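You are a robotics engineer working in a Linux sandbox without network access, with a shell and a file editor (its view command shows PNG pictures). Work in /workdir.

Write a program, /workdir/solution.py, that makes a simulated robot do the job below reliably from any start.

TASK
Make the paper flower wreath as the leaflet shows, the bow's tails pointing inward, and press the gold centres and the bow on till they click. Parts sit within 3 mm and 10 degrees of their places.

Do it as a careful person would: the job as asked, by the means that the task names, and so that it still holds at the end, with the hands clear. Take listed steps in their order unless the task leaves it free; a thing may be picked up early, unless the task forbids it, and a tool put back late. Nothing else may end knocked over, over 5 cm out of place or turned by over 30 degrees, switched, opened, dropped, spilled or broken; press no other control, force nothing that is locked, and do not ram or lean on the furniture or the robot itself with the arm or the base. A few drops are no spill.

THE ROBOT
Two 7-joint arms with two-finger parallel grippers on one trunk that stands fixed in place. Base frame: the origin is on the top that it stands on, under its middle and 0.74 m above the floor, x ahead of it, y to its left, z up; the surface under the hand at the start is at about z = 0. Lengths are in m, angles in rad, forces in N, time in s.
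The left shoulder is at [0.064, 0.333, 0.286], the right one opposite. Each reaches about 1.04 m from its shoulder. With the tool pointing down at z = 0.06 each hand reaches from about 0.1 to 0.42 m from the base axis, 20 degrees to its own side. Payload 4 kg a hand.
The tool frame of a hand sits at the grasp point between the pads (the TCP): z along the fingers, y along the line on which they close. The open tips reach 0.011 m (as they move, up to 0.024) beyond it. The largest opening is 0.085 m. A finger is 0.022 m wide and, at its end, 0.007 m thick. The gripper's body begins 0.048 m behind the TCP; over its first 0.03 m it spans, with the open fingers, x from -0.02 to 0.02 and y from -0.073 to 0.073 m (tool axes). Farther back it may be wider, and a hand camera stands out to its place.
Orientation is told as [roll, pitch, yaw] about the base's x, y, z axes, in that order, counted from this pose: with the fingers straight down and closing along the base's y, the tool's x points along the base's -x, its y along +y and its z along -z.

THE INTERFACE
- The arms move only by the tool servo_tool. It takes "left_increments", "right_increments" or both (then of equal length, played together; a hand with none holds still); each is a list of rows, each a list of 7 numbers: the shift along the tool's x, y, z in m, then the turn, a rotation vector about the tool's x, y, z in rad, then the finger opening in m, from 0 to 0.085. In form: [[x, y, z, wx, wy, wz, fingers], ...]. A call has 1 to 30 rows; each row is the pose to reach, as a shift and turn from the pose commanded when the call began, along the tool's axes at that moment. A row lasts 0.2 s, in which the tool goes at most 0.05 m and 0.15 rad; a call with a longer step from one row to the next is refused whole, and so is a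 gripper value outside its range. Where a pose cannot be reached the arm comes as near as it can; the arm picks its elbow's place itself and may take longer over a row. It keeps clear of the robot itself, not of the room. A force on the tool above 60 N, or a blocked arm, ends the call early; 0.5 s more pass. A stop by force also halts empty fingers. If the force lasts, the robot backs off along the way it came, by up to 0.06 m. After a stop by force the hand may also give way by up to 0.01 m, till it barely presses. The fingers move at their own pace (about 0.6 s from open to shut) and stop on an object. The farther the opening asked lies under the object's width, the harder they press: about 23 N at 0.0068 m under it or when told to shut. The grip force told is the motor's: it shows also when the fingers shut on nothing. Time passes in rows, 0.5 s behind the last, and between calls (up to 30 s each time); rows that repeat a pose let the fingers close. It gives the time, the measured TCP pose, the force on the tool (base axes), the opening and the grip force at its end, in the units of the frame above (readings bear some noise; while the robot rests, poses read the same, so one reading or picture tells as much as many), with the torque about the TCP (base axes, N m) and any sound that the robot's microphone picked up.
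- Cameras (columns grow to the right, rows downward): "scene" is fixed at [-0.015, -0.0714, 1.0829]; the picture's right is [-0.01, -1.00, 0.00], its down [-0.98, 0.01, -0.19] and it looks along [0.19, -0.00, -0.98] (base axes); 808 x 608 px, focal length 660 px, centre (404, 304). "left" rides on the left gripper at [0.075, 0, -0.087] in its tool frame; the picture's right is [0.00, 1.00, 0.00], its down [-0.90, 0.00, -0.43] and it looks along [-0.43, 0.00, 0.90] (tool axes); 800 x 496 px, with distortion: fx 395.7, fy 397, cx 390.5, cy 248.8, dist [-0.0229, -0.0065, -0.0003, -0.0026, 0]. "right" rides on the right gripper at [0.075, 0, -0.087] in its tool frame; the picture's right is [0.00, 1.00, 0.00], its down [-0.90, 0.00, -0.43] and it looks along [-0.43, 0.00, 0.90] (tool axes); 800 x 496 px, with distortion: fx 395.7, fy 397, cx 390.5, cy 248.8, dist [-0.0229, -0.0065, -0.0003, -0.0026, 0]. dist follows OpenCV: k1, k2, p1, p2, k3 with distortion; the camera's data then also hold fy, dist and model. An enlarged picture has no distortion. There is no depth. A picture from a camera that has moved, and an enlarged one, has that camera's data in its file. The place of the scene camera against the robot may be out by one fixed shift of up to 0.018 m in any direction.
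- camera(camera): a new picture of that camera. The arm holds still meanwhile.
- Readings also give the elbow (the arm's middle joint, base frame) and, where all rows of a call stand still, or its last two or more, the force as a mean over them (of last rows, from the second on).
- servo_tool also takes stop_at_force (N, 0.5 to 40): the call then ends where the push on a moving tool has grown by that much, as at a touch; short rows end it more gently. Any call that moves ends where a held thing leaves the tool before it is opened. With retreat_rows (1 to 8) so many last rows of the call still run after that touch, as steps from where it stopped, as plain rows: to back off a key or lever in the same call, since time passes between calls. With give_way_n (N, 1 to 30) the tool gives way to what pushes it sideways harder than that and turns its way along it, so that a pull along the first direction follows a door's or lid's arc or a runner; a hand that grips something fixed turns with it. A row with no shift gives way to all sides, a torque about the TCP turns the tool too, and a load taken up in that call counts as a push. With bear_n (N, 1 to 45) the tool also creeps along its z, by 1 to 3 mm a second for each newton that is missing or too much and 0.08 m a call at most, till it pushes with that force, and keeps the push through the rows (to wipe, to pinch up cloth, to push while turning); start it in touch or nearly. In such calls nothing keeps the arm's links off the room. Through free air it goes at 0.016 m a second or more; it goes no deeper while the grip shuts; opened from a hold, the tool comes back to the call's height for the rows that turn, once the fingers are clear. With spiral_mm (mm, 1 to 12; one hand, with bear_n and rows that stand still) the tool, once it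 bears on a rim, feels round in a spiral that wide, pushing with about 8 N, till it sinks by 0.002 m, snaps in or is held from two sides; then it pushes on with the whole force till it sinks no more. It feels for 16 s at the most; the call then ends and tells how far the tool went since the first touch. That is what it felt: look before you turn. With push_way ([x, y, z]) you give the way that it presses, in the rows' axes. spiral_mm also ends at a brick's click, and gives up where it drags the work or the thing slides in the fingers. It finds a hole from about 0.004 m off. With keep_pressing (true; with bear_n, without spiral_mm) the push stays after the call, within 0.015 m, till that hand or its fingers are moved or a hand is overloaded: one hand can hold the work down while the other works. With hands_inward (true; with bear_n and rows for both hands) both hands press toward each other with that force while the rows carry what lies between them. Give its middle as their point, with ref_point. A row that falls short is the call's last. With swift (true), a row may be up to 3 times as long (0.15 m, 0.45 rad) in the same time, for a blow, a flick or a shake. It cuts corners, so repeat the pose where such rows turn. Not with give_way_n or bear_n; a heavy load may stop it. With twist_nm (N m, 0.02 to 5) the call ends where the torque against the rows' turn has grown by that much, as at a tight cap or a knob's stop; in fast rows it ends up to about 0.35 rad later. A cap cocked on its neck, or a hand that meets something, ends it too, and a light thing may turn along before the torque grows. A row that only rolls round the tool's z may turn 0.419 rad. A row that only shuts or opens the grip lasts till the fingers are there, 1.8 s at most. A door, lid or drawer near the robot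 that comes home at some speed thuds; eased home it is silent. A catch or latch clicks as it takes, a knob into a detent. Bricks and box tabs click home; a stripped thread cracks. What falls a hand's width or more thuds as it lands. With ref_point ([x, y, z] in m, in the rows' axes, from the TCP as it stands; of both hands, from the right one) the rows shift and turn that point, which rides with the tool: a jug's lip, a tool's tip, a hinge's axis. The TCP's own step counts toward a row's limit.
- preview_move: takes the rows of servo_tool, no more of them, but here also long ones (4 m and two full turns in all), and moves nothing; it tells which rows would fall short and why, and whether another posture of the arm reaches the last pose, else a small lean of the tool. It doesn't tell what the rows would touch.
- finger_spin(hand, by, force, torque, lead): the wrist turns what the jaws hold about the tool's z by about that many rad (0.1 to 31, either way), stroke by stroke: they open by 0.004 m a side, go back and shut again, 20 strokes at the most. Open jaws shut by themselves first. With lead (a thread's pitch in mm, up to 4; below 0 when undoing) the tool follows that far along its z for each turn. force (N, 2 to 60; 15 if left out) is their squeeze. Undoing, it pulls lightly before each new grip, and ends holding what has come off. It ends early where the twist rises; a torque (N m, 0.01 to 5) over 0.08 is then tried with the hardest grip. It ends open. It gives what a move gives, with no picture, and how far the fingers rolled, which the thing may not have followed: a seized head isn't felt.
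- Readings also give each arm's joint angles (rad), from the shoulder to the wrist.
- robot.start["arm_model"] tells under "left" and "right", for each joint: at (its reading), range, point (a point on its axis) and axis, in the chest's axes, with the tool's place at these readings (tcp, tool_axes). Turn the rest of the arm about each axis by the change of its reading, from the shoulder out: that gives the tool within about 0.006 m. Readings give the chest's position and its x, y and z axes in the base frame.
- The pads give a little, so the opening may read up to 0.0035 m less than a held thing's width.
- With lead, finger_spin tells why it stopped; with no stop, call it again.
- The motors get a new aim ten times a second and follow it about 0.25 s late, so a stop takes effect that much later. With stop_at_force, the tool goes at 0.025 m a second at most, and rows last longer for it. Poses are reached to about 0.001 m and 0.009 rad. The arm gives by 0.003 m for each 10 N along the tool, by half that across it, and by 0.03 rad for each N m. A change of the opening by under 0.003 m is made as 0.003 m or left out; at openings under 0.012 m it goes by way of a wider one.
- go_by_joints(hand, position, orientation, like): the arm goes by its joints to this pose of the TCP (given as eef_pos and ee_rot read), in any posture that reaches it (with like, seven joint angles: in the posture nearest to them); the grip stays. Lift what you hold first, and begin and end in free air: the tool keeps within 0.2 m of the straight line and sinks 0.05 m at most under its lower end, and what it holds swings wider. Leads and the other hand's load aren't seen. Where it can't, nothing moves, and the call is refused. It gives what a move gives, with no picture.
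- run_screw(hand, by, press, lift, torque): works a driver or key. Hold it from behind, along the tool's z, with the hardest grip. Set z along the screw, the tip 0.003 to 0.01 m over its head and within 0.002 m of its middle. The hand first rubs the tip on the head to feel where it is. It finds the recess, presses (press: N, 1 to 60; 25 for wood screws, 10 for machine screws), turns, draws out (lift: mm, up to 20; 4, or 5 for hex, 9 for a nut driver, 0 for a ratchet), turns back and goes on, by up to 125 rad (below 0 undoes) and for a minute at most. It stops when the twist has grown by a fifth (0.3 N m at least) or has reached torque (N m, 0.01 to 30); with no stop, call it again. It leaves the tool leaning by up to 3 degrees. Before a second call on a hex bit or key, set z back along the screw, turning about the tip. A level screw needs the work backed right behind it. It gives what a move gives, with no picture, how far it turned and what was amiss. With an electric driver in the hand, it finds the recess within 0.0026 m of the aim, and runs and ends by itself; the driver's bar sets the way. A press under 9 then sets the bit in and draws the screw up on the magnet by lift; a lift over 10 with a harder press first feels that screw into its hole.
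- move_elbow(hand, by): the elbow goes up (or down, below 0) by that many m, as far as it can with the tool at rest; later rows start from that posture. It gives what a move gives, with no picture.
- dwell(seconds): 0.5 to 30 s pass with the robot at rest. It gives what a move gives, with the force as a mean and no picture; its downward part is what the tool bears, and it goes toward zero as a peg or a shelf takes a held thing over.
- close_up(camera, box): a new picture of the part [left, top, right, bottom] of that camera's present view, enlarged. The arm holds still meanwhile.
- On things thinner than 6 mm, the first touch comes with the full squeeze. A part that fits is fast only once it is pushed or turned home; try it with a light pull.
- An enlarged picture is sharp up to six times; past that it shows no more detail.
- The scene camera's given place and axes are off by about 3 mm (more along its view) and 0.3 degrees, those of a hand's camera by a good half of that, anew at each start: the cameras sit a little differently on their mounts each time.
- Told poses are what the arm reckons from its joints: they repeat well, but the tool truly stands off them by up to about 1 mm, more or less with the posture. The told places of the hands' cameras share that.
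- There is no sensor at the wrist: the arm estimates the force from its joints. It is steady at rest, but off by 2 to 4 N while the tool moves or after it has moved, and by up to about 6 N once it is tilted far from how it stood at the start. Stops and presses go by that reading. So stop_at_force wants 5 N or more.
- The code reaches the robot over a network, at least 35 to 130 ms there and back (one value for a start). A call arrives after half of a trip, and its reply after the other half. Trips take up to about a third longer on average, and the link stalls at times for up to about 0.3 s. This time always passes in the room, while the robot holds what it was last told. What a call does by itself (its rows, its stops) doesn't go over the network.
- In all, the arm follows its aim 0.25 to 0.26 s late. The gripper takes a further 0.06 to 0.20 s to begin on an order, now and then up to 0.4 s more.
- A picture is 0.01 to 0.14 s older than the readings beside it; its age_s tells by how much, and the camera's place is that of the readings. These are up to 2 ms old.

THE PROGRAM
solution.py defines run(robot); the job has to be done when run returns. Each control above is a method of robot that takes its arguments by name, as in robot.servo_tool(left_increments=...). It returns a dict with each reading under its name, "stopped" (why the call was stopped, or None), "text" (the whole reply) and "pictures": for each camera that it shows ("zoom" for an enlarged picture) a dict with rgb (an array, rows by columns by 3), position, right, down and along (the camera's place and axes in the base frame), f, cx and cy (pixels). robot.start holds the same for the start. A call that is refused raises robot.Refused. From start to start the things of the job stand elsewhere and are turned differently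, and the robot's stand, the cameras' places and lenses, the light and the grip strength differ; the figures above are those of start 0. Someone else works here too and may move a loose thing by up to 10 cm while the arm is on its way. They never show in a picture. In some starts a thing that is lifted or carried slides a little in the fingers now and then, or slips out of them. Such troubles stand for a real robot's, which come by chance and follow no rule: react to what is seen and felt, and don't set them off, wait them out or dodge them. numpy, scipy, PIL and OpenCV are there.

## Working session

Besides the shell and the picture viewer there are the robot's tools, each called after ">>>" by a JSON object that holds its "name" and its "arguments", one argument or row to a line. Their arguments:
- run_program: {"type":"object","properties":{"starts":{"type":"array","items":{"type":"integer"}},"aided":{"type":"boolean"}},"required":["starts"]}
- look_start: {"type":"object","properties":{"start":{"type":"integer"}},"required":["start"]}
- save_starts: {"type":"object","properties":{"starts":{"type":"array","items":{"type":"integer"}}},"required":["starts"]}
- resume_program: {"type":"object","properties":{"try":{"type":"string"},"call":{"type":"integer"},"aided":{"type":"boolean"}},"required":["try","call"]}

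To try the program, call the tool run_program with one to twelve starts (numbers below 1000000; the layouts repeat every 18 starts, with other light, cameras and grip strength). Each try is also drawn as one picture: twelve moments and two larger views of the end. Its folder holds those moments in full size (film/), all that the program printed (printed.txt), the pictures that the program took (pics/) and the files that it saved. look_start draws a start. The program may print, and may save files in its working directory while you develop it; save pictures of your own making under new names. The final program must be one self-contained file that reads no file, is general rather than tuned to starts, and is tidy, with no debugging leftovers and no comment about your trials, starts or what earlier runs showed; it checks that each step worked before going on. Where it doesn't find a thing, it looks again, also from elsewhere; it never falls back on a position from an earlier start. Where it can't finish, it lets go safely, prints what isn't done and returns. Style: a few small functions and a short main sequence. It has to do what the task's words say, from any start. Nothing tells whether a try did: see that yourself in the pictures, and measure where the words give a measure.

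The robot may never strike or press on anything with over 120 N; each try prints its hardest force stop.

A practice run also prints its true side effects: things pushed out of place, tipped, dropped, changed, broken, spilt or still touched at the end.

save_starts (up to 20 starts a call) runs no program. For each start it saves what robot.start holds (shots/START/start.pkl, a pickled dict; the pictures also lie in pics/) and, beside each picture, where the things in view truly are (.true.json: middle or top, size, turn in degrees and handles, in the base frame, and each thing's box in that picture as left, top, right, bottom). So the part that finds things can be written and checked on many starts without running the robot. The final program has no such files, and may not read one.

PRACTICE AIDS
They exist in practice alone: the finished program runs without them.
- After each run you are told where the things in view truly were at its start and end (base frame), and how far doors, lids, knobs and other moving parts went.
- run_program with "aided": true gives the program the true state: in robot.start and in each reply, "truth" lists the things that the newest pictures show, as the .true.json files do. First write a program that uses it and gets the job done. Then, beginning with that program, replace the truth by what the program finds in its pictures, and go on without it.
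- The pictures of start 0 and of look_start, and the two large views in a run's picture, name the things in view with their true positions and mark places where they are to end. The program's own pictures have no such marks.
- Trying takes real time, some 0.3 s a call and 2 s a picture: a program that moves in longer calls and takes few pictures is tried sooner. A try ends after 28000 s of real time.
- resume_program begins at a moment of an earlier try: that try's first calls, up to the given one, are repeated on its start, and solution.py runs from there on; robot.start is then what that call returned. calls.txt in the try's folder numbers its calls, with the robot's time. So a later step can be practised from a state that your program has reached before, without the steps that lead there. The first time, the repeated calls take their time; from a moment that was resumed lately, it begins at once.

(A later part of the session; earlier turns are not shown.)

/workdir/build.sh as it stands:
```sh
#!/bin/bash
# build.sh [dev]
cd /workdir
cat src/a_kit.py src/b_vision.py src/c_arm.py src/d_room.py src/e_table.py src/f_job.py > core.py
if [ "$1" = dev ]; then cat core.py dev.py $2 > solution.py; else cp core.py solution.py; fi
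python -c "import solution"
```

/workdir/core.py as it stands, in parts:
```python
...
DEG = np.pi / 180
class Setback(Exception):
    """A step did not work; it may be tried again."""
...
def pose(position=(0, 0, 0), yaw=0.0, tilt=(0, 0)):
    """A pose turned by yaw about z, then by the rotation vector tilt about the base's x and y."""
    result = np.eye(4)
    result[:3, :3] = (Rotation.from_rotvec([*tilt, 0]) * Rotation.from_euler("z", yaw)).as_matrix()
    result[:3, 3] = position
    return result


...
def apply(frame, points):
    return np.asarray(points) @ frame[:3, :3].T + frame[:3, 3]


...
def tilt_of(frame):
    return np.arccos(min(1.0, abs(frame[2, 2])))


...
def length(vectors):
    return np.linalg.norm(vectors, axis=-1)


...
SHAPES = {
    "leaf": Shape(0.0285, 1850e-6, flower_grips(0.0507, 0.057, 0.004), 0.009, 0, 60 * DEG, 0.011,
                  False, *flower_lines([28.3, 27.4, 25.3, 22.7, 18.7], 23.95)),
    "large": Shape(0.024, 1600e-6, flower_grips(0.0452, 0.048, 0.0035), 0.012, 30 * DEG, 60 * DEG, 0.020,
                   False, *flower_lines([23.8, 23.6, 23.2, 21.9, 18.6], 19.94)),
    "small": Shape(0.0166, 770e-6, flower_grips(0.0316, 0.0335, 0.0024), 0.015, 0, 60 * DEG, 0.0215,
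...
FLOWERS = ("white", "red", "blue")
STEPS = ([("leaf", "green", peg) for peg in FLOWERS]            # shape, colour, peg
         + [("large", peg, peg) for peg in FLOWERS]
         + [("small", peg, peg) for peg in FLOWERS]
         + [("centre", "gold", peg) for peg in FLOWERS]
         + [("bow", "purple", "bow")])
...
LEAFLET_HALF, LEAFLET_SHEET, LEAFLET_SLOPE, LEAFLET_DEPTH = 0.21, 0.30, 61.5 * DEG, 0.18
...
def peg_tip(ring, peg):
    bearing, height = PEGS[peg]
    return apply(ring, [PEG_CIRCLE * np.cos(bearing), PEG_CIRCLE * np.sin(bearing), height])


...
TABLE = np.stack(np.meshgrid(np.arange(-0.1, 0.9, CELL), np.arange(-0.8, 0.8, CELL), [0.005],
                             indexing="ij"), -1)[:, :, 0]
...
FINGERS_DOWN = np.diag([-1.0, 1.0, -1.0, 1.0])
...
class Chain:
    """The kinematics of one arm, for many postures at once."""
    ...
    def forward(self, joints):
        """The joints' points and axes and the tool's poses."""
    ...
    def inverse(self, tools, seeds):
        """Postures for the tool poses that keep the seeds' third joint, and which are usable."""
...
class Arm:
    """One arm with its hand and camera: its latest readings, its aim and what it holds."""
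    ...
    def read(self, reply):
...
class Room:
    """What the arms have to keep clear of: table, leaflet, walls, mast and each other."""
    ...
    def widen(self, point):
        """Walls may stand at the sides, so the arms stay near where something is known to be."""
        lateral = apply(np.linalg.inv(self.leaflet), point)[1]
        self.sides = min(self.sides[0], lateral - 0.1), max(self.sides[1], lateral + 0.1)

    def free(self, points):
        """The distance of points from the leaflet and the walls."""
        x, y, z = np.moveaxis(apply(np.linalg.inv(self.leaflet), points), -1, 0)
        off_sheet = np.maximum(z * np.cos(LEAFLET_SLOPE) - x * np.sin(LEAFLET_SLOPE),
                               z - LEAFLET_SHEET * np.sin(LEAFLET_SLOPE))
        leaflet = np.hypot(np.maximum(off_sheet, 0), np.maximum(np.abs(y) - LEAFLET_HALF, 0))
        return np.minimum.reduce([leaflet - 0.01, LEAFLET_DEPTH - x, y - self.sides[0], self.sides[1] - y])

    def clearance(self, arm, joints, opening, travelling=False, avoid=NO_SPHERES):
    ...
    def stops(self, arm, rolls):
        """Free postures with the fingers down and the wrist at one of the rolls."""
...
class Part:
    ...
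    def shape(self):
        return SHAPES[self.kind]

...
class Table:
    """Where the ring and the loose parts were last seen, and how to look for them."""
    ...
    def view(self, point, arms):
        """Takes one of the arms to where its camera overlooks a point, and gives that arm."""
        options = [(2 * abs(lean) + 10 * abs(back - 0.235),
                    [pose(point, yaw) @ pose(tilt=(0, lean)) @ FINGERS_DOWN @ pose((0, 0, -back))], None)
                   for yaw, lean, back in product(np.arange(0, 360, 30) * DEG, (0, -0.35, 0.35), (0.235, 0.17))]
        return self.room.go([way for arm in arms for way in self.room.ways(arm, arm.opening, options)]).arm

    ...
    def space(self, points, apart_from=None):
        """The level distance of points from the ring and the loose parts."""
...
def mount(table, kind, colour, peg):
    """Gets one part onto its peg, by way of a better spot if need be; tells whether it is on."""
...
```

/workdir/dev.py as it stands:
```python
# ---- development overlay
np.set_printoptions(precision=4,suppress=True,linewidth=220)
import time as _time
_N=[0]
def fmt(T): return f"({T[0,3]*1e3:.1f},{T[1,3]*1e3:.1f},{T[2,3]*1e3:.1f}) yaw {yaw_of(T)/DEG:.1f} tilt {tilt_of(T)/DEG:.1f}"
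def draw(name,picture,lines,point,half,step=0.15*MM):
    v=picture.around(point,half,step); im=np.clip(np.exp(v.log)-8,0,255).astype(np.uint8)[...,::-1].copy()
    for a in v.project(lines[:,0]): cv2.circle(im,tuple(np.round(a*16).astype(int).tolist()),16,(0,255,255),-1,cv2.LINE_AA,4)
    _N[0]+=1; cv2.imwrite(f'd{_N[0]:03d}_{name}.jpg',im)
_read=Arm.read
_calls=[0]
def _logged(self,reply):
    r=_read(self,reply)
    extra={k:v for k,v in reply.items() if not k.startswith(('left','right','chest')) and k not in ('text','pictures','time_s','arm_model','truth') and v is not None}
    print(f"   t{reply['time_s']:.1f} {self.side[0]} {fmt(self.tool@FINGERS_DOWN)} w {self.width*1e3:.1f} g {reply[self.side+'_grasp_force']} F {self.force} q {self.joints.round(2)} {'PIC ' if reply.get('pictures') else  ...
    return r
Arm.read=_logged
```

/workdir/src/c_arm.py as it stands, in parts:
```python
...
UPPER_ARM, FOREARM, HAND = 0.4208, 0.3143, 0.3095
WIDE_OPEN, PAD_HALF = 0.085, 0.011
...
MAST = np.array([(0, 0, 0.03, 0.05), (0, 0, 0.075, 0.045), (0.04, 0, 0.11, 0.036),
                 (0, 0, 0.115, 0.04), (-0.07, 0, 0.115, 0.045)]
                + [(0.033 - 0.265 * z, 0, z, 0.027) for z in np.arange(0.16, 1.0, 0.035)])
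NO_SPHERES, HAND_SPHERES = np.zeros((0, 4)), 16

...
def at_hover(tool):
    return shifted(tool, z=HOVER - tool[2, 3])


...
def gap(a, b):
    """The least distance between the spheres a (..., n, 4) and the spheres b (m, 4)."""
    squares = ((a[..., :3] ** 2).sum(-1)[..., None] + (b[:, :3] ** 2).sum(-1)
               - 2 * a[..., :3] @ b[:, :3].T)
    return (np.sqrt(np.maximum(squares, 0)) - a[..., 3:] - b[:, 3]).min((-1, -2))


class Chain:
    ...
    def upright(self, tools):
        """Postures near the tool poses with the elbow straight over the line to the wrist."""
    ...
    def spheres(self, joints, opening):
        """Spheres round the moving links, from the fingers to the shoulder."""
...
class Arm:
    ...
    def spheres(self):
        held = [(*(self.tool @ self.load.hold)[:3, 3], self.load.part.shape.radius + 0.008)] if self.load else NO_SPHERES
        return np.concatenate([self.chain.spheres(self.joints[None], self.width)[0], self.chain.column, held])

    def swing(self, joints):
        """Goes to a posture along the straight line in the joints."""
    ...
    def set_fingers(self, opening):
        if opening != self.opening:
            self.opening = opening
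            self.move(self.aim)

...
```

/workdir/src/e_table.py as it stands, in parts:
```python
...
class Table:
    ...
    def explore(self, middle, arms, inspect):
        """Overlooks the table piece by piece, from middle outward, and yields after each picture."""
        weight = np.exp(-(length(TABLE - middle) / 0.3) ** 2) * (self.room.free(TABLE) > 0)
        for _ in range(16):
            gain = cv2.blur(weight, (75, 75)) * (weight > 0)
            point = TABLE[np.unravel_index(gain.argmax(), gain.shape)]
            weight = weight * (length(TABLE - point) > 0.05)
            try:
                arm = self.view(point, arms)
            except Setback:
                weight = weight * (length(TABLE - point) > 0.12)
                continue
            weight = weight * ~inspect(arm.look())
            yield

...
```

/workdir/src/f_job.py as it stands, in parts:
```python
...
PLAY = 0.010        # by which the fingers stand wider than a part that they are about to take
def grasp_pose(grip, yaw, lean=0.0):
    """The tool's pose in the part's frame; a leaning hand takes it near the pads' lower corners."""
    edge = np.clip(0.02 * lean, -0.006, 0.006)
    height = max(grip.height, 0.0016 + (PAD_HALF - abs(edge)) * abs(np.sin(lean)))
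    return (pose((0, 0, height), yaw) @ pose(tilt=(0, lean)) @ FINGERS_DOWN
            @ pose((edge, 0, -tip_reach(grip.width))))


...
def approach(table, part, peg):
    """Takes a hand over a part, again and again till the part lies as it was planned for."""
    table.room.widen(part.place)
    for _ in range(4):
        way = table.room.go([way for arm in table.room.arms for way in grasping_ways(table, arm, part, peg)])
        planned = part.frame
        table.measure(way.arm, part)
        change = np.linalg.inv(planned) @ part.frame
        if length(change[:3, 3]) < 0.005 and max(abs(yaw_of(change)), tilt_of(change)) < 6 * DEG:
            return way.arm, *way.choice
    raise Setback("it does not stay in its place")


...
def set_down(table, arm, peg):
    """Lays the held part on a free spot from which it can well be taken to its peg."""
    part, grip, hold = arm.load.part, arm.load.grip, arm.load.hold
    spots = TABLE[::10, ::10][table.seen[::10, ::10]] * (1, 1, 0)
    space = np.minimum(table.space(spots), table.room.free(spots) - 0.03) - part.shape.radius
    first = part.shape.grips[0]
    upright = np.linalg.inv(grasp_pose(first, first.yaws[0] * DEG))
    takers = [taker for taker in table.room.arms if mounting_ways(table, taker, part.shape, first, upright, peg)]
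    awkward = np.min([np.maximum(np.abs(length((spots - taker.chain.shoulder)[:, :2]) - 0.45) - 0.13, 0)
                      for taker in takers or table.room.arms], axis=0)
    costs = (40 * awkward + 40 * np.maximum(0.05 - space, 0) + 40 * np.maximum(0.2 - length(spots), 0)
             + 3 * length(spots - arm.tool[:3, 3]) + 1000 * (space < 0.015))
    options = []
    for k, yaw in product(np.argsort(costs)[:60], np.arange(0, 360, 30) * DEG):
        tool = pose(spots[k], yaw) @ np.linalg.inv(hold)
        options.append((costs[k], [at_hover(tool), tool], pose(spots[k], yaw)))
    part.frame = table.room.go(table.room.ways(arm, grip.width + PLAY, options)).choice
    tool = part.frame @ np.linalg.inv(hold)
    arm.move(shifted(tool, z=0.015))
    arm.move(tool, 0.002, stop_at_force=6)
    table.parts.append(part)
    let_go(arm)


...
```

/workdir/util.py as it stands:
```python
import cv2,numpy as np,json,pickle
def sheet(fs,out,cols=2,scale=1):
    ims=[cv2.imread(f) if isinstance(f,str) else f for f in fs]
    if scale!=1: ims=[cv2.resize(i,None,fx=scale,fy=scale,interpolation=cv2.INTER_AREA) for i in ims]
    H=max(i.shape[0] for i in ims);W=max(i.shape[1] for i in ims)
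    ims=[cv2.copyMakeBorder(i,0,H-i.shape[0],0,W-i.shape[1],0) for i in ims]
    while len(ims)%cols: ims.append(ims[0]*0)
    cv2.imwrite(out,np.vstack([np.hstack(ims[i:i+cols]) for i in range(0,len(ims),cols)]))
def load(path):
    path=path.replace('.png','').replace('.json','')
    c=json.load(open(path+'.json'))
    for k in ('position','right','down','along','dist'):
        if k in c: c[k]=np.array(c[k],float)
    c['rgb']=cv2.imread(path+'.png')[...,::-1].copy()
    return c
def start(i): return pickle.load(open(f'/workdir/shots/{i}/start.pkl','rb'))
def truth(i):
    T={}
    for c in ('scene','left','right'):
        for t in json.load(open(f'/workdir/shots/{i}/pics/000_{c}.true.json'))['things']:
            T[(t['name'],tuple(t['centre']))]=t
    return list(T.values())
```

```bash
cd /workdir && cat > t_plan.py <<'E'
import sys,time,io,contextlib
from util import *
exec(open('core.py').read())
np.set_printoptions(precision=3,suppress=True,linewidth=200)
NM={'leaf rosette':('leaf','green'),'gold flower centre':('centre','gold'),'purple paper bow':('bow','purple')}
for a in ('large','small'):
    for c in FLOWERS: NM[f'{a} {c} flower']=(a,c)
class Fake:
    class Refused(Exception): pass
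    def __init__(s,i):
        s.start=start(i); s.r={k:v for k,v in s.start.items() if k not in('pictures',)}; s.ch={k:Chain(s.start,k) for k in('left','right')}; s.n=0; s.t=0; s.log=[]
    def set(s,side,q):
        T=s.ch[side].forward(q[None])[2][0]; s.r[side+'_joint angles']=q; s.r[side+'_eef_pos']=T[:3,3]; s.r[side+'_ee_rot']=Rotation.from_matrix((T@FINGERS_DOWN)[:3,:3]).as_euler('xyz'); return dict(s.r,heard='snap')
    def go_by_joints(s,hand,position,orientation,like):
        s.n+=1; s.t+=0.7+np.abs(np.array(like)-s.r[hand+'_joint angles']).max()/0.3; return s.set(hand,np.array(like))
    def servo_tool(s,stop_at_force=None,**k):
        (name,rows),=k.items(); side=name.split('_')[0]; q=np.array(s.r[side+'_joint angles']); T=s.ch[side].forward(q[None])[2][0]
        D=pose(rows[-1][:3]); D[:3,:3]=Rotation.from_rotvec(rows[-1][3:6]).as_matrix()
        q2,ok=s.ch[side].inverse((T@D)[None],q[None]); s.t+=0.5+0.2*len(rows)
        if not ok[0]: s.log.append(f'servo limit {side} {q2[0]}')
        s.r[side+'_grip_width']=max(rows[-1][6],s.held.get(side,0)); return s.set(side,q2[0])
    held={}
def sim(i,seed=None,verbose=False):
    global gauge,find_peg
    rb=Fake(i); T=truth(i); arms=[Arm(rb,'left'),Arm(rb,'right')]
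    t=[t for t in T if 'leaflet' in t['name']][0];y=np.radians(t['yaw']+90);foot=np.array(t['centre'][:2])-0.0965*np.array([np.cos(y),np.sin(y)])
    tb=Table(rb,Room(arms,pose((*foot,0),y))); r=[t for t in T if 'ring' in t['name']][0]
    tb.ring=pose((*r['centre'][:2],0),r['yaw']*DEG); tb.seen[:]=length(TABLE-tb.ring[:3,3])<0.45
    for t in T:
        if t['name'] in NM:
            F=pose((*t['centre'][:2],0),t['yaw']*DEG)
            if 'bow' in t['name']: F=F@pose((0,0.008,0))
            tb.parts.append(Part(*NM[t['name']],F))
    if seed is not None:
        g=np.random.default_rng(seed)
        for p in tb.parts:
            for _ in range(20):
                q=p.place+[*g.uniform(-.07,.07,2),0]
                if tb.space(q,p)>p.shape.radius+0.01 and length(q-tb.ring[:3,3])>0.1 and tb.room.free(q)>0.03 and min(length((q-a.chain.shoulder)[:2]) for a in arms)>0.09 and length(q)>0.1: p.frame=pose(q,g.uniform(0,7)); break
    tb.measure=lambda a,p:None; Arm.look=lambda *a:None
    gauge=lambda arm,shape,guess,*a:guess
    find_peg=lambda p,g,r:g
    out=[]
    _go=tb.room.go
    def go(ways):
        w=_go(ways); c=tb.room.clearance(w.arm,w.joints,w.opening).min()
        if isinstance(w.choice,tuple):
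            rb.held[w.arm.side]=w.choice[0].width; tl=tilt_of(w.arm.tool)/DEG
            out.append(f'{w.arm.side[0]}{"" if w.choice[2] else "*"}'+(f' t{tl:.0f}' if tl>1 else '')+(f' j{w.joints[0,2]:.1f}' if abs(w.joints[0,2])>.1 else '')+(f' c{c*1e3:.0f}' if c<0.015 else '')+(f' ${w.cost:.0f}' if w.cost>7 else ''))
        elif c<0.015: out.append(f'(c{c*1e3:.0f})')
        return w
    tb.room.go=go
    t0=time.time(); tb.view(tb.ring[:3,3],arms); res=[]
    for st in STEPS:
        if not any((p.kind,p.colour)==st[:2] for p in tb.parts): continue
        out.append('|')
        f=io.StringIO()
        with contextlib.redirect_stdout(f): ok=mount(tb,*st)
        if f.getvalue(): out.append(f'!{set(f.getvalue().splitlines())}'+('' if ok else f' FAILED {[p.place for p in tb.parts if (p.kind,p.colour)==st[:2]]}'))
        if not ok: tb.parts.remove([p for p in tb.parts if (p.kind,p.colour)==st[:2]][0])
    print(i,f'cpu {time.time()-t0:.0f} swings {rb.n} t {rb.t:.0f}',' '.join(out),rb.log[:2] or '',flush=True)
if __name__=='__main__':
    for a in sys.argv[1:]:
        sim(*map(int,a.split(':')))
E
export OMP_NUM_THREADS=1; (python t_plan.py 0 1 2 3 4 5 6 7 8 > v/p1.txt 2>&1 & python t_plan.py 9 10 11 12 13 14 15 16 17 > v/p2.txt 2>&1; wait); cat v/p1.txt v/p2.txt
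```

```text
0 cpu 12 swings 54 t 480 | r | l | r | r* t12 r | r | r | r | r | r* t24 $7 r | l | r | r | l* t12 l* t6 l 
1 cpu 6 swings 48 t 449 | l | r | r | l* t12 l c15 | r | r* t6 r | r | l | r | r | r c4 | r c14 | r 
Traceback (most recent call last):
  File "/workdir/t_plan.py", line 64, in <module>
    sim(*map(int,a.split(':')))
    ~~~^^^^^^^^^^^^^^^^^^^^^^^^
  File "/workdir/t_plan.py", line 60, in sim
    if not ok: tb.parts.remove([p for p in tb.parts if (p.kind,p.colour)==st[:2]][0])
                               ~~~~~~~~~~~~~~~~~~~~~~~~~~~~~~~~~~~~~~~~~~~~~~~~~~^^^
IndexError: list index out of range
9 cpu 62 swings 65 t 470 | r | l | r | l | r | l* t12 c13 !{'blue large: no arm can get there'} FAILED [array([ 0.14, -0.18,  0.  ])] | r c10 | l* t12 l j-0.6 c6 | r | r j0.6 c2 | l | r | l 
10 cpu 14 swings 48 t 357 (c4) | l | r* t6 r | l | l | l c15 | l | r | l | r | r* t12 c4 !{'gold centre: no arm can get there'} FAILED [array([0.601, 0.568, 0.   ]), array([0.14, 0.24, 0.  ])] | !{'gold centre: no arm can get there'} FAILED [array([0.14, 0.24, 0.  ])] | r 
11 cpu 41 swings 45 t 306 | r | l* t18 c4 $8 !{'green leaf: no arm can get there'} FAILED [array([0.546, 0.2  , 0.   ])] | !{'white large: no arm can get there'} FAILED [array([ 0.404, -0.464,  0.   ])] | !{'red large: no arm can get there'} FAILED [array([ 0.145, -0.028,  0.   ])] | !{'blue large: no arm can get there'} FAILED [array([ 0.166, -0.182,  0.   ])] | r | l* t12 c14 l | r | r | l | l | r 
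12 cpu 20 swings 47 t 414 | r* t12 r j-0.6 | !{'green leaf: no arm can get there'} FAILED [array([0.065, 0.211, 0.   ]), array([ 0.078, -0.095,  0.   ])] | l | l | l c13 | l | r | l | l | r | l | l | l 
13 cpu 9 swings 53 t 422 | r | l | r | r* t6 r | r | !{'blue large: no arm can get there'} FAILED [array([ 0.192, -0.304,  0.   ])] | r | l* t24 c10 $8 r | r | r | r | r c12 | l 
Traceback (most recent call last):
  File "/workdir/t_plan.py", line 64, in <module>
    sim(*map(int,a.split(':')))
    ~~~^^^^^^^^^^^^^^^^^^^^^^^^
  File "/workdir/t_plan.py", line 60, in sim
    if not ok: tb.parts.remove([p for p in tb.parts if (p.kind,p.colour)==st[:2]][0])
                               ~~~~~~~~~~~~~~~~~~~~~~~~~~~~~~~~~~~~~~~~~~~~~~~~~~^^^
IndexError: list index out of range
```

```bash
cd /workdir && cat > t_dbg.py <<'E'
from t_plan import *
import t_plan
def setup(i):
    rb=Fake(i); T=truth(i); arms=[Arm(rb,'left'),Arm(rb,'right')]
    t=[t for t in T if 'leaflet' in t['name']][0];y=np.radians(t['yaw']+90);foot=np.array(t['centre'][:2])-0.0965*np.array([np.cos(y),np.sin(y)])
    return arms,Room(arms,pose((*foot,0),y)),T
def why(i,name,xy,leans=(12,18,24,30)):
    arms,room,T=setup(i); t=min([t for t in T if t['name'] in NM],key=lambda t:length(np.array(t['centre'][:2])-xy)); sh=SHAPES[NM[t['name']][0]]; F=pose((*t['centre'][:2],0),t['yaw']*DEG); room.widen(F[:3,3]); g=sh.grips[-1]
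    arm=arms[name]
    for y in g.yaws:
      for l in leans:
        tool=F@grasp_pose(g,y*DEG,l*DEG); tl=np.array([at_hover(tool),tool]); q,ok=arm.chain.inverse(tl,arm.chain.upright(tl)); e=length(arm.chain.forward(q)[2][:,:3,3]-tl[:,:3,3])
        w=tool[:3,3]-HAND*tool[:3,2]-arm.chain.shoulder
        if 0.25<length(w)<0.73: print(y,l,round(length(w),3),q[1].round(2),ok,e,room.clearance(arm,q,g.width+PLAY))
if __name__=='__main__': why(13,1,(0.192,-0.304),(-30,-24,24,30))
E
python t_dbg.py
```

```text
30 24 0.259 [ 0.39  0.64  0.    2.48  0.21  0.44 -3.13] [False False] [0. 0.] [0.018 0.018]
30 30 0.288 [ 0.42  0.7   0.    2.39  0.18  0.58 -3.12] [False False] [0. 0.] [0.018 0.018]
150 -30 0.28 [-0.15  0.7   0.    2.41 -0.27  0.55 -0.02] [ True  True] [0. 0.] [-0.017 -0.026]
150 -24 0.252 [-0.12  0.64  0.    2.5  -0.32  0.41  0.01] [ True False] [0. 0.] [-0.006 -0.014]
210 -30 0.288 [0.42 0.7  0.   2.39 0.18 0.58 0.02] [ True  True] [0. 0.] [0.018 0.018]
210 -24 0.259 [0.39 0.64 0.   2.48 0.21 0.44 0.01] [ True  True] [0. 0.] [0.018 0.018]
330 24 0.252 [-0.12  0.64  0.    2.5  -0.32  0.41 -3.14] [False False] [0. 0.] [-0.006 -0.014]
330 30 0.28 [-0.15  0.7   0.    2.41 -0.27  0.55  3.13] [False False] [0. 0.] [-0.016 -0.026]
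```

```bash
cd /workdir && cat > t_dbg2.py <<'E'
import t_plan,sys
from t_plan import *
_r=Room.route;_m=Room.make_way;_g=Room.go
def route(s,arm,goal,avoid=NO_SPHERES):
    t=time.time();p=_r(s,arm,goal,avoid)
    if p is None: print('  no route',arm.side,arm.joints,goal,len(avoid),s.clearance(arm,np.array([arm.joints,goal]),arm.opening,True,avoid),round(time.time()-t,1),file=sys.stderr)
    return p
def mk(s,arm,sw):
    r=_m(s,arm,sw)
    if not r:
        P=np.vstack([arm.joints, s.stops(arm, (arm.joints[6], 1.6, -1.6))]);g=gap(arm.chain.spheres(P,arm.opening),sw)
        print('  no make_way',arm.side,arm.joints,g[0],g.max(),file=sys.stderr)
    return r
def go(s,w):
    if not w: print('  no ways',file=sys.stderr)
    return _g(s,w)
Room.route=route;Room.make_way=mk;Room.go=go
for a in sys.argv[1:]:
    try: sim(*map(int,a.split(':')))
    except Exception as e: print(e)
E
export OMP_NUM_THREADS=1; python t_dbg2.py 13 12 2 10 9 2>&1 | uniq -c | awk '!s[$0]++' | cut -c1-220 | head -60
```

```text
      1   no make_way right [ 1.145  0.469  0.     2.177 -0.     0.495  0.949] -0.06810575521265788 0.0062017140898920076
      1   no make_way right [ 1.145  0.469  0.     2.177 -0.     0.495  0.949] -0.06818547339253617 0.006316261710962709
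      1   no make_way right [ 1.145  0.469  0.     2.177 -0.     0.495  0.949] -0.056875049762052834 0.006267565380475737
      1   no make_way right [ 1.145  0.469  0.     2.177 -0.     0.495  0.949] -0.06816572120554398 0.006307718490004069
      1   no make_way right [ 1.145  0.469  0.     2.177 -0.     0.495  0.949] -0.04926284495551948 0.002373164021679988
      1   no make_way right [ 1.145  0.469  0.     2.177 -0.     0.495  0.949] -0.06631033850499392 0.006250463527580338
      1   no make_way right [ 1.145  0.469  0.     2.177 -0.     0.495  0.949] -0.0687717200374672 0.005554254614864265
      1   no make_way right [ 1.145  0.469  0.     2.177 -0.     0.495  0.949] -0.049194083451914936 0.002585600272715226
      1 13 cpu 11 swings 53 t 422 | r | l | r | r* t6 r | r | !{'blue large: no arm can get there'} FAILED [array([ 0.192, -0.304,  0.   ])] | r | l* t24 c10 $8 r | r | r | r | r c12 | l 
      1   no route left [ 1.745 -0.054  0.     2.146  0.     1.049 -2.358] [-0.     0.287  0.     2.317  0.     0.537 -2.358] 41 [0.021 0.016] 0.1
      1   no route left [ 1.745 -0.054  0.     2.146  0.     1.049 -2.358] [-0.     0.287  0.     2.317  0.     0.537  1.6  ] 41 [0.021 0.002] 0.1
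      1   no make_way left [ 1.745 -0.054  0.     2.146  0.     1.049 -2.358] 0.008124670423719817 0.017692355388449342
      1   no route left [ 1.745 -0.054  0.     2.146  0.     1.049 -2.358] [-0.    -0.054  0.     2.146  0.     1.049 -2.358] 41 [ 0.021 -0.001] 0.1
      1   no make_way left [ 1.745 -0.054  0.     2.146  0.     1.049 -2.358] 0.008124617296709914 0.026581470995247415
      1   no make_way left [ 1.745 -0.054  0.     2.146  0.     1.049 -2.358] 0.008137052528252496 0.015684241283858598
      1   no route left [ 1.745 -0.054  0.     2.146  0.     1.049 -2.358] [-0.     0.287  0.     2.317  0.     0.537 -2.358] 42 [ 0.002 -0.006] 0.1
      1   no route left [ 1.745 -0.054  0.     2.146  0.     1.049 -2.358] [-0.     0.287  0.     2.317  0.     0.537  1.6  ] 42 [ 0.002 -0.004] 0.1
      1   no make_way left [ 1.745 -0.054  0.     2.146  0.     1.049 -2.358] 0.015446610124198137 0.023461071533065272
      1   no make_way left [ 1.745 -0.054  0.     2.146  0.     1.049 -2.358] -0.042948567911343494 0.0055489964694176025
      1   no make_way left [ 1.745 -0.054  0.     2.146  0.     1.049 -2.358] -0.04292888139290419 0.005549171958765323
      1   no make_way left [ 1.745 -0.054  0.     2.146  0.     1.049 -2.358] -0.01855438794902503 0.005549171958765614
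      1   no make_way left [ 1.745 -0.054  0.     2.146  0.     1.049 -2.358] -0.04272456938784852 0.005513091527283312
      1   no route left [ 1.745 -0.054  0.     2.146  0.     1.049 -2.358] [-0.     0.484  0.     1.95   0.     0.707 -2.358] 41 [0.021 0.016] 0.1
      1   no route left [ 1.745 -0.054  0.     2.146  0.     1.049 -2.358] [-0.    -0.054  0.     2.146  0.     1.049 -2.358] 41 [0.021 0.015] 0.1
      1   no route left [ 1.745 -0.054  0.     2.146  0.     1.049 -2.358] [-0.    -0.054  0.     2.146  0.     1.049  1.6  ] 41 [0.021 0.015] 0.1
      1   no route left [ 1.745 -0.054  0.     2.146  0.     1.049 -2.358] [-0.     0.287  0.     2.317  0.     0.537  1.6  ] 41 [0.021 0.016] 0.1
      1   no make_way left [ 1.745 -0.054  0.     2.146  0.     1.049 -2.358] -0.03316699249169926 0.02124421836877212
      1   no make_way left [ 1.745 -0.054  0.     2.146  0.     1.049 -2.358] -0.024655744691485737 0.03549650005515355
      1   no make_way left [ 1.745 -0.054  0.     2.146  0.     1.049 -2.358] -0.018715760240449374 0.0055130915272835895
      1   no make_way left [ 1.745 -0.054  0.     2.146  0.     1.049 -2.358] -0.009491263850120495 0.05118220682393766
      1   no route right [ 0.349  0.484  0.     1.95   0.     0.707 -2.732] [ 1.745 -0.054  0.     2.146  0.     1.049 -2.732] 41 [0.017 0.022] 0.2
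      1 12 cpu 20 swings 47 t 414 | r* t12 r j-0.6 | !{'green leaf: no arm can get there'} FAILED [array([0.065, 0.211, 0.   ]), array([ 0.078, -0.095,  0.   ])] | l | l | l c13 | l | r | l | l | r | l | l | l 
      1   no route left [ 0.515  0.646  1.19   1.379 -0.595  1.503 -2.505] [ 1.745 -0.054  0.     2.145  0.     1.05  -2.505] 41 [-0.032  0.021] 0.2
      1   no make_way left [ 0.515  0.646  1.19   1.379 -0.595  1.503 -2.505] -0.0014459543749998152 0.06271577075281479
      1   no make_way left [ 0.515  0.646  1.19   1.379 -0.595  1.503 -2.505] -0.0014423923165665445 0.06271577075281479
      1   no make_way left [ 0.515  0.646  1.19   1.379 -0.595  1.503 -2.505] -0.0014748230869722975 0.06271577075281479
      1   no make_way left [ 0.515  0.646  1.19   1.379 -0.595  1.503 -2.505] -0.0015001342600367076 0.06271577075281479
      1   no make_way left [-0.     0.286  0.     2.317  0.     0.539 -2.029] 0.005087983342396962 0.008466561181240777
      1   no make_way left [-0.     0.286  0.     2.317  0.     0.539 -2.029] 0.005087983342396962 0.009282560277777907
      1   no make_way left [-0.     0.286  0.     2.317  0.     0.539 -2.029] 0.0050878613405421075 0.0050878613405421075
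      1   no make_way left [-0.     0.286  0.     2.317  0.     0.539 -2.029] 0.009954810206036231 0.013679686484030056
      1   no make_way left [-0.     0.286  0.     2.317  0.     0.539 -2.029] 0.009960253847461291 0.013681685004710877
      1   no route right [ 1.396  0.286  0.     2.317  0.     0.539 -1.6  ] [ 0.    -0.177  0.     1.717  0.     1.602  1.6  ] 42 [0.018 0.016] 0.1
      1   no make_way right [ 1.396  0.286  0.     2.317  0.     0.539 -1.6  ] -0.04732951623058856 0.06301914249493419
      1   no make_way right [ 1.396  0.286  0.     2.317  0.     0.539 -1.6  ] -0.0620916603704165 0.06299637311757857
      1   no make_way right [ 1.396  0.286  0.     2.317  0.     0.539 -1.6  ] -0.047329560862396036 0.06301914249493419
      1   no make_way right [ 1.396  0.286  0.     2.317  0.     0.539 -1.6  ] -0.047329475486701106 0.06301914249493419
      1   no make_way right [ 1.396  0.286  0.     2.317  0.     0.539 -1.6  ] -0.04732956475022453 0.06028274101546256
      1   no make_way right [ 1.396  0.286  0.     2.317  0.     0.539 -1.6  ] -0.051839234890854013 0.038547068530478755
      1   no make_way right [ 1.396  0.286  0.     2.317  0.     0.539 -1.6  ] -0.05252973416598715 0.06146416466841716
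      1   no make_way right [ 1.396  0.286  0.     2.317  0.     0.539 -1.6  ] -0.04732951623058856 0.06028274101546256
      1   no make_way right [ 1.396  0.286  0.     2.317  0.     0.539 -1.6  ] 0.021866045644859125 0.05545447052471185
      1   no make_way right [ 1.396  0.286  0.     2.317  0.     0.539 -1.6  ] 0.023305031732323706 0.0593822544363508
      1   no make_way right [ 1.396  0.286  0.     2.317  0.     0.539 -1.6  ] 0.026710964213345317 0.06301914249493419
      1   no make_way right [ 1.396  0.286  0.     2.317  0.     0.539 -1.6  ] 0.008810410912516123 0.055892820931547335
      1   no make_way right [ 1.396  0.286  0.     2.317  0.     0.539 -1.6  ] 0.023325270914065138 0.05938227039278489
      1   no make_way right [ 1.396  0.286  0.     2.317  0.     0.539 -1.6  ] 0.02673072532069147 0.06301914249493419
      1   no make_way right [ 1.396  0.286  0.     2.317  0.     0.539 -1.6  ] 0.02188648095932033 0.05545441682048173
      1   no make_way right [ 1.396  0.286  0.     2.317  0.     0.539 -1.6  ] 0.02328936565160389 0.059385472934604625
      1   no make_way left [-1.745  0.695  0.     1.524  0.     0.923 -2.338] 0.014437955913917923 0.014437955913917923
```

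```bash
cd /workdir && cat > src/d_room.py <<'E'
# ---------------------------------------------------------------- moving through the room

@dataclass(eq=False)
class Way:
    """Postures of an arm: the first is reached through free air, the others by short moves."""
    cost: float
    arm: Arm
    joints: np.ndarray
    opening: float
    choice: object


class Room:
    """Keeps the arms clear of leaflet, walls, robot and table. One works while the other rests."""

    def __init__(self, arms, leaflet):
        self.arms, self.leaflet = arms, leaflet
        self.sides, self.refused, self.rests = (np.inf, -np.inf), [], {}
        for arm in arms:
            self.widen(arm.chain.shoulder, 0.1)
            for *middle, radius in arm.spheres():
                self.widen(middle, radius + 0.005)
        for arm in arms:
            postures = self.stops(arm, (0, 1.6, -1.6), ((0.24, 0.42),), self.other(arm).chain.column)
            hands = arm.chain.forward(postures)[2][:, :3, 3]
            apart = np.minimum(length(hands - self.other(arm).chain.shoulder), 0.7)
            self.rests[arm] = postures[np.argmax(apart - 0.01 * np.abs(postures[:, [0, 6]]).sum(1))]

    def other(self, arm):
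        return self.arms[arm is self.arms[0]]

    def widen(self, point, margin):
        """Walls may stand at the sides, so the arms stay near where something is known to be."""
        lateral = apply(np.linalg.inv(self.leaflet), point)[1]
        self.sides = min(self.sides[0], lateral - margin), max(self.sides[1], lateral + margin)

    def free(self, points):
        """The distances of points from the leaflet and from the walls."""
        x, y, z = np.moveaxis(apply(np.linalg.inv(self.leaflet), points), -1, 0)
        off_sheet = np.maximum(z * np.cos(LEAFLET_SLOPE) - x * np.sin(LEAFLET_SLOPE),
                               z - LEAFLET_SHEET * np.sin(LEAFLET_SLOPE))
        leaflet = np.hypot(np.maximum(off_sheet, 0), np.maximum(np.abs(y) - LEAFLET_HALF, 0))
        walls = np.minimum.reduce([LEAFLET_DEPTH - x, y - self.sides[0], self.sides[1] - y])
        return np.stack([leaflet - 0.01, walls])

    def clearance(self, arm, joints, opening, others):
        """For each posture, the room left to leaflet, walls, robot and, lastly, the table."""
        spheres = arm.chain.spheres(joints, opening)
        robot = np.minimum(gap(spheres, np.concatenate([MAST, others])),
                           gap(spheres[:, :HAND_SPHERES], arm.chain.column))
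        return np.stack([*(self.free(spheres[..., :3]) - spheres[..., 3]).min(-1), robot - 0.008,
                         3 * ((spheres[..., 2] - spheres[..., 3]).min(1) - 0.038)], 1)

    def ways(self, arm, opening, options):
        """The options (cost, tool poses, choice) that the arm can follow, with their full cost."""
        other = self.other(arm)
        others = np.concatenate([other.chain.spheres(self.rests[other][None], WIDE_OPEN)[0],
                                 other.chain.column])
        costs, runs, choices = zip(*options)
        tools = np.reshape(runs, (-1, 4, 4))
        seeds, shape, ways = arm.chain.upright(tools), np.shape(runs)[:2], []
        for swivel in (0, -0.6, 0.6):
            seeds[:, 2] = swivel
            joints, usable = arm.chain.inverse(tools, seeds)
            clear = np.zeros(len(tools))
            clear[usable] = self.clearance(arm, joints[usable], opening, others)[:, :3].min(1)
            joints, clear = joints.reshape(*shape, 7), clear.reshape(shape).min(1)
            cost = (np.array(costs) + 40 * np.maximum(0.04 - clear, 0) + abs(swivel)
                    + 0.3 * np.abs(joints[:, 0] - arm.joints).max(1)
                    + np.maximum(0.8 - joints[:, :, 3].min(1), 0))
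            for refused in self.refused:
                cost += 3 * (np.abs(joints[:, 0] - refused).max(1) < 0.3)
            good = (clear > 0) & (np.ptp(joints, axis=1).max(1) < 1)
            ways += [Way(cost[k], arm, joints[k], opening, choices[k]) for k in np.flatnonzero(good)]
        return ways

    def stops(self, arm, rolls, places, others):
        """Free postures all round the shoulder, at the places (radius, height) and wrist rolls."""
        tools = [pose((*arm.chain.shoulder[:2], height), bearing) @ pose((radius, 0, 0)) @ FINGERS_DOWN
                 for (radius, height), bearing in product(places, np.arange(-120, 121, 15) * DEG)]
        joints = np.array([(*posture[:6], roll) for posture in arm.chain.upright(np.array(tools))
                           for roll in rolls])
        return joints[self.clearance(arm, joints, WIDE_OPEN, others).min(1) > 0.015]

    def route(self, arm, goal):
        """The shortest chain of postures to goal with clear straight lines between them, or None."""
        others = self.other(arm).spheres()
        places = (0.28, 0.11), (0.4, 0.11), (0.52, 0.11), (0.27, 0.22), (0.24, 0.42)
        nodes = np.vstack([arm.joints, goal, self.stops(arm, (arm.joints[6], goal[6]), places, others)])
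        needed = np.minimum(self.clearance(arm, nodes, arm.opening, others), 0.022) - 0.005
        steps = length((nodes[:, None] - nodes) * (1, 1, 1, 1, 0.5, 0.5, 0.3)) + 0.2
        queue, reached, checks = [(0, 0, [0])], set(), 0
        while queue and checks < 1500:
            _, cost, path = heapq.heappop(queue)
            if path[-1] in reached:
                continue
            checks += 1
            ends = nodes[[path[-2:][0], path[-1]]]
            line = np.linspace(*ends, 2 + int(np.abs(np.diff(ends, axis=0) * (25, 25, 25, 25, 15, 15, 8)).max()))
            if (self.clearance(arm, line, arm.opening, others) < needed[path[-2:]].min(0)).any():
                continue
            if path[-1] == 1:
                return nodes[path]
            reached.add(path[-1])
            for k in set(range(len(nodes))) - reached:
                total = cost + steps[path[-1], k]
                heapq.heappush(queue, (total + 1.5 * (steps[k, 1] - 0.2), total, path + [k]))
        return None

    def travel(self, arm, goal):
        """Takes the arm through free air to a posture; tells whether there was a route."""
        path = self.route(arm, goal)
        if path is None:
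            return False
        try:
            for a, b in zip(path[:-1], path[1:]):
                for joints in np.linspace(a, b, 2 + int(np.abs(b - a)[:6].max() / 1.1))[1:]:
                    arm.swing(joints)
        except arm.robot.Refused as refusal:
            self.refused.append(goal)
            raise Setback(f"the {arm.side} arm refused a move: {refusal}") from refusal
        return True

    def rest(self, arm):
        return np.abs(arm.joints - self.rests[arm]).max() < 0.15 or self.travel(arm, self.rests[arm])

    def go(self, ways):
        """Takes an arm to the beginning of the best way that can be reached, and gives that way."""
        for way in sorted(ways, key=lambda way: way.cost)[:6]:
            arm, other = way.arm, self.other(way.arm)
            if self.rest(other) or (self.rest(arm) and self.rest(other)):
                if not arm.load:
                    arm.set_fingers(way.opening)
                if self.travel(arm, way.joints[0]):
                    return way
        raise Setback("no arm can get there")


E
python - <<'E'
import re
p='/workdir/src/f_job.py'
s=open(p).read()
s=s.replace("table.room.widen(part.place)","table.room.widen(part.place, 0.1)").replace("table.room.free(spots) - 0.03","table.room.free(spots).min(0) - 0.03")
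open(p,'w').write(s)
p='/workdir/src/e_table.py'
s=open(p).read()
s=s.replace("(self.room.free(TABLE) > 0)","(self.room.free(TABLE).min(0) > 0)")
open(p,'w').write(s)
p='/workdir/src/c_arm.py'
s=open(p).read()
s=s.replace("NO_SPHERES, HAND_SPHERES = np.zeros((0, 4)), 16","HAND_SPHERES = 16")
s=s.replace('''        held = [(*(self.tool @ self.load.hold)[:3, 3], self.load.part.shape.radius + 0.008)] if self.load else NO_SPHERES
        return np.concatenate([self.chain.spheres(self.joints[None], self.width)[0], self.chain.column, held])
''','''        spheres = [*self.chain.spheres(self.joints[None], self.width)[0], *self.chain.column]
        if self.load:
            spheres.append((*(self.tool @ self.load.hold)[:3, 3], self.load.part.shape.radius + 0.008))
        return np.array(spheres)
''')
open(p,'w').write(s)
p='/workdir/t_plan.py'
s=open(p).read()
s=s.replace("c=tb.room.clearance(w.arm,w.joints,w.opening).min()","c=tb.room.clearance(w.arm,w.joints,w.opening,tb.room.other(w.arm).spheres())[:,:3].min()").replace("tb.room.free(q)>0.03","tb.room.free(q).min()>0.03")
s=s.replace("if not ok: tb.parts.remove([p for p in tb.parts if (p.kind,p.colour)==st[:2]][0])","""if not ok:
            if any(a.load for a in arms):
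                out.append('HELD')
                for a in arms: a.load=None
            else: tb.parts.remove(min([p for p in tb.parts if (p.kind,p.colour)==st[:2]],key=lambda p:length(p.place-peg_tip(tb.ring,st[2]))))""")
open(p,'w').write(s)
E
cat > t_dbg2.py <<'E'
import t_plan,sys
from t_plan import *
_r=Room.route;_g=Room.go
def route(s,arm,goal):
    t=time.time();p=_r(s,arm,goal)
    if p is None: print('  no route',arm.side,arm.joints,goal,s.clearance(arm,np.array([arm.joints,goal]),arm.opening,s.other(arm).spheres()).ravel(),round(time.time()-t,1),file=sys.stderr)
    return p
def go(s,w):
    if not w: print('  no ways',file=sys.stderr)
    return _g(s,w)
Room.route=route;Room.go=go
for a in sys.argv[1:]:
    sim(*map(int,a.split(':')))
E
./build.sh; export OMP_NUM_THREADS=1; (python t_dbg2.py 0 1 2 3 4 5 6 7 8 > v/p1.txt 2>&1 & python t_dbg2.py 9 10 11 12 13 14 15 16 17 > v/p2.txt 2>&1; wait); cat v/p1.txt v/p2.txt | awk '!s[$0]++' | cut -c1-260 | head -60
```

```text
0 cpu 7 swings 53 t 456 | r | l | r | r* t6 r | r | r | r | r | r* t24 $8 r | l | r | r | l* t12 l 
1 cpu 7 swings 52 t 445 | l | r | r | l* t12 l c8 | r | r* t6 r | r | l | r | r | r c12 | r c4 | r 
2 cpu 6 swings 49 t 430 | l | l c12 (c0) | l* t12 j0.6 l j0.6 | l | r* t18 $7 r* t12 r c2 (c2) | l | l | l (c14) | r | r | l c5 | r c7 
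3 cpu 5 swings 49 t 426 | r c12 | l | l* t12 l | r c3 | r | l c8 | l | l | l | l | l | l | r 
4 cpu 5 swings 58 t 439 | l | r | l | l | l | l | l | l | r | r | l | r | l c7 
Traceback (most recent call last):
  File "/workdir/t_dbg2.py", line 13, in <module>
    sim(*map(int,a.split(':')))
    ~~~^^^^^^^^^^^^^^^^^^^^^^^^
  File "/workdir/t_plan.py", line 27, in sim
    tb=Table(rb,Room(arms,pose((*foot,0),y))); r=[t for t in T if 'ring' in t['name']][0]
                ~~~~^^^^^^^^^^^^^^^^^^^^^^^^
  File "<string>", line 689, in __init__
ValueError: attempt to get argmax of an empty sequence
  no route left [ 1.365  1.189  0.     0.574 -0.075  1.304  0.781] [ 1.382  0.713  0.     1.638 -0.142  0.815  1.858] [0.27  0.04  0.015 0.037 0.307 0.041 0.048 0.037] 0.1
9 cpu 6 swings 53 t 441 | r | l | l | r | r | l* t6 c11 l | l c10 | l* t12 l j-0.6 c3 | r | r c7 | r | r | r j-0.6 
```

```bash
cd /workdir && tail -5 v/p2.txt; cat > t_dbg3.py <<'E'
from t_plan import *
for i in (5,10,6,9):
    rb=Fake(i); T=truth(i); arms=[Arm(rb,'left'),Arm(rb,'right')]
    t=[t for t in T if 'leaflet' in t['name']][0];y=np.radians(t['yaw']+90);foot=np.array(t['centre'][:2])-0.0965*np.array([np.cos(y),np.sin(y)])
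    L=pose((*foot,0),y); print(i,foot,y/DEG,[apply(np.linalg.inv(L),a.chain.shoulder) for a in arms],[a.joints for a in arms],[a.chain.axes[0] for a in arms],[a.chain.zero-a.joints for a in arms][0])
    for a in arms:
        tools = [pose((*a.chain.shoulder[:2], .42), b) @ pose((.24, 0, 0)) @ FINGERS_DOWN for b in (0,1)]
        q=a.chain.upright(np.array(tools));print(q,a.chain.forward(q)[2][:,:3,3])
E
python t_dbg3.py
```

```text
    return _wrapfunc(a, 'argmax', axis=axis, out=out, **kwds)
    return bound(*args, **kwds)
ValueError: attempt to get argmax of an empty sequence
5 [ 0.501 -0.046] -1.0 [array([-0.447,  0.369,  0.286]), array([-0.436, -0.291,  0.286])] [array([-0.257,  0.232, -0.703,  1.74 ,  0.159,  1.227,  2.653]), array([ 0.607,  0.267, -0.161,  1.435,  0.042,  1.443,  2.372])] [array([ 0.,  0., -1.]), array([0., 0., 1.])] [ 0.001 -0.    -0.001 -0.    -0.001  0.    -0.001]
[[-0.    -0.174  0.     1.652  0.     1.664  3.142]
 [-1.    -0.174  0.     1.652  0.     1.664  3.142]] [[0.3   0.329 0.42 ]
 [0.191 0.532 0.42 ]]
[[ 0.    -0.174  0.     1.652  0.     1.664 -3.142]
 [ 1.    -0.174  0.     1.652  0.     1.664 -3.142]] [[ 0.3   -0.328  0.42 ]
 [ 0.189 -0.127  0.42 ]]
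10 [0.481 0.139] -44.0 [array([-0.435, -0.155,  0.286]), array([ 0.023, -0.63 ,  0.286])] [array([ 0.161,  0.279,  0.665,  1.724, -0.185,  1.199, -2.587]), array([ 0.946,  0.461,  0.082,  1.152, -0.038,  1.529,  2.271])] [array([ 0.,  0., -1.]), array([0., 0., 1.])] [-0.     0.001 -0.     0.001 -0.    -0.     0.001]
[[-0.    -0.174  0.     1.652  0.     1.664 -3.142]
 [-1.    -0.174  0.     1.652  0.     1.664 -3.142]] [[0.3   0.329 0.42 ]
 [0.191 0.531 0.42 ]]
[[ 0.    -0.174  0.     1.652  0.     1.664 -3.141]
 [ 1.    -0.174  0.     1.652  0.     1.664 -3.141]] [[ 0.3   -0.329  0.42 ]
 [ 0.189 -0.127  0.42 ]]
6 [0.472 0.047] -44.0 [array([-0.493, -0.082,  0.286]), array([-0.034, -0.557,  0.286])] [array([ 0.209,  0.18 ,  0.75 ,  1.606, -0.124,  1.405, -2.59 ]), array([ 0.88 ,  0.447,  0.012,  1.342, -0.005,  1.353,  2.272])] [array([ 0.,  0., -1.]), array([0., 0., 1.])] [ 0.001 -0.001  0.001 -0.     0.     0.     0.001]
[[-0.    -0.174  0.     1.651  0.     1.664  3.142]
 [-1.    -0.174  0.     1.651  0.     1.664  3.142]] [[0.3   0.329 0.42 ]
 [0.191 0.531 0.42 ]]
[[ 0.    -0.174  0.     1.651  0.     1.664 -3.142]
 [ 1.    -0.174  0.     1.651  0.     1.664 -3.142]] [[ 0.3   -0.329  0.42 ]
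 [ 0.189 -0.127  0.42 ]]
9 [ 0.463 -0.038] -1.0 [array([-0.409,  0.361,  0.286]), array([-0.397, -0.299,  0.286])] [array([ 0.6  ,  0.787, -0.155,  0.6  ,  0.113,  1.758,  2.45 ]), array([ 0.321,  0.143,  0.806,  1.688, -0.106,  1.354, -2.637])] [array([ 0.,  0., -1.]), array([0., 0., 1.])] [ 0.     0.001 -0.001  0.    -0.     0.     0.001]
[[-0.    -0.174  0.     1.652  0.     1.664 -3.142]
 [-1.    -0.174  0.     1.652  0.     1.664 -3.142]] [[0.3   0.329 0.42 ]
 [0.191 0.531 0.42 ]]
[[ 0.    -0.174  0.     1.652  0.     1.664 -3.142]
 [ 1.    -0.174  0.     1.652  0.     1.664 -3.142]] [[ 0.3   -0.329  0.42 ]
 [ 0.189 -0.127  0.42 ]]
```

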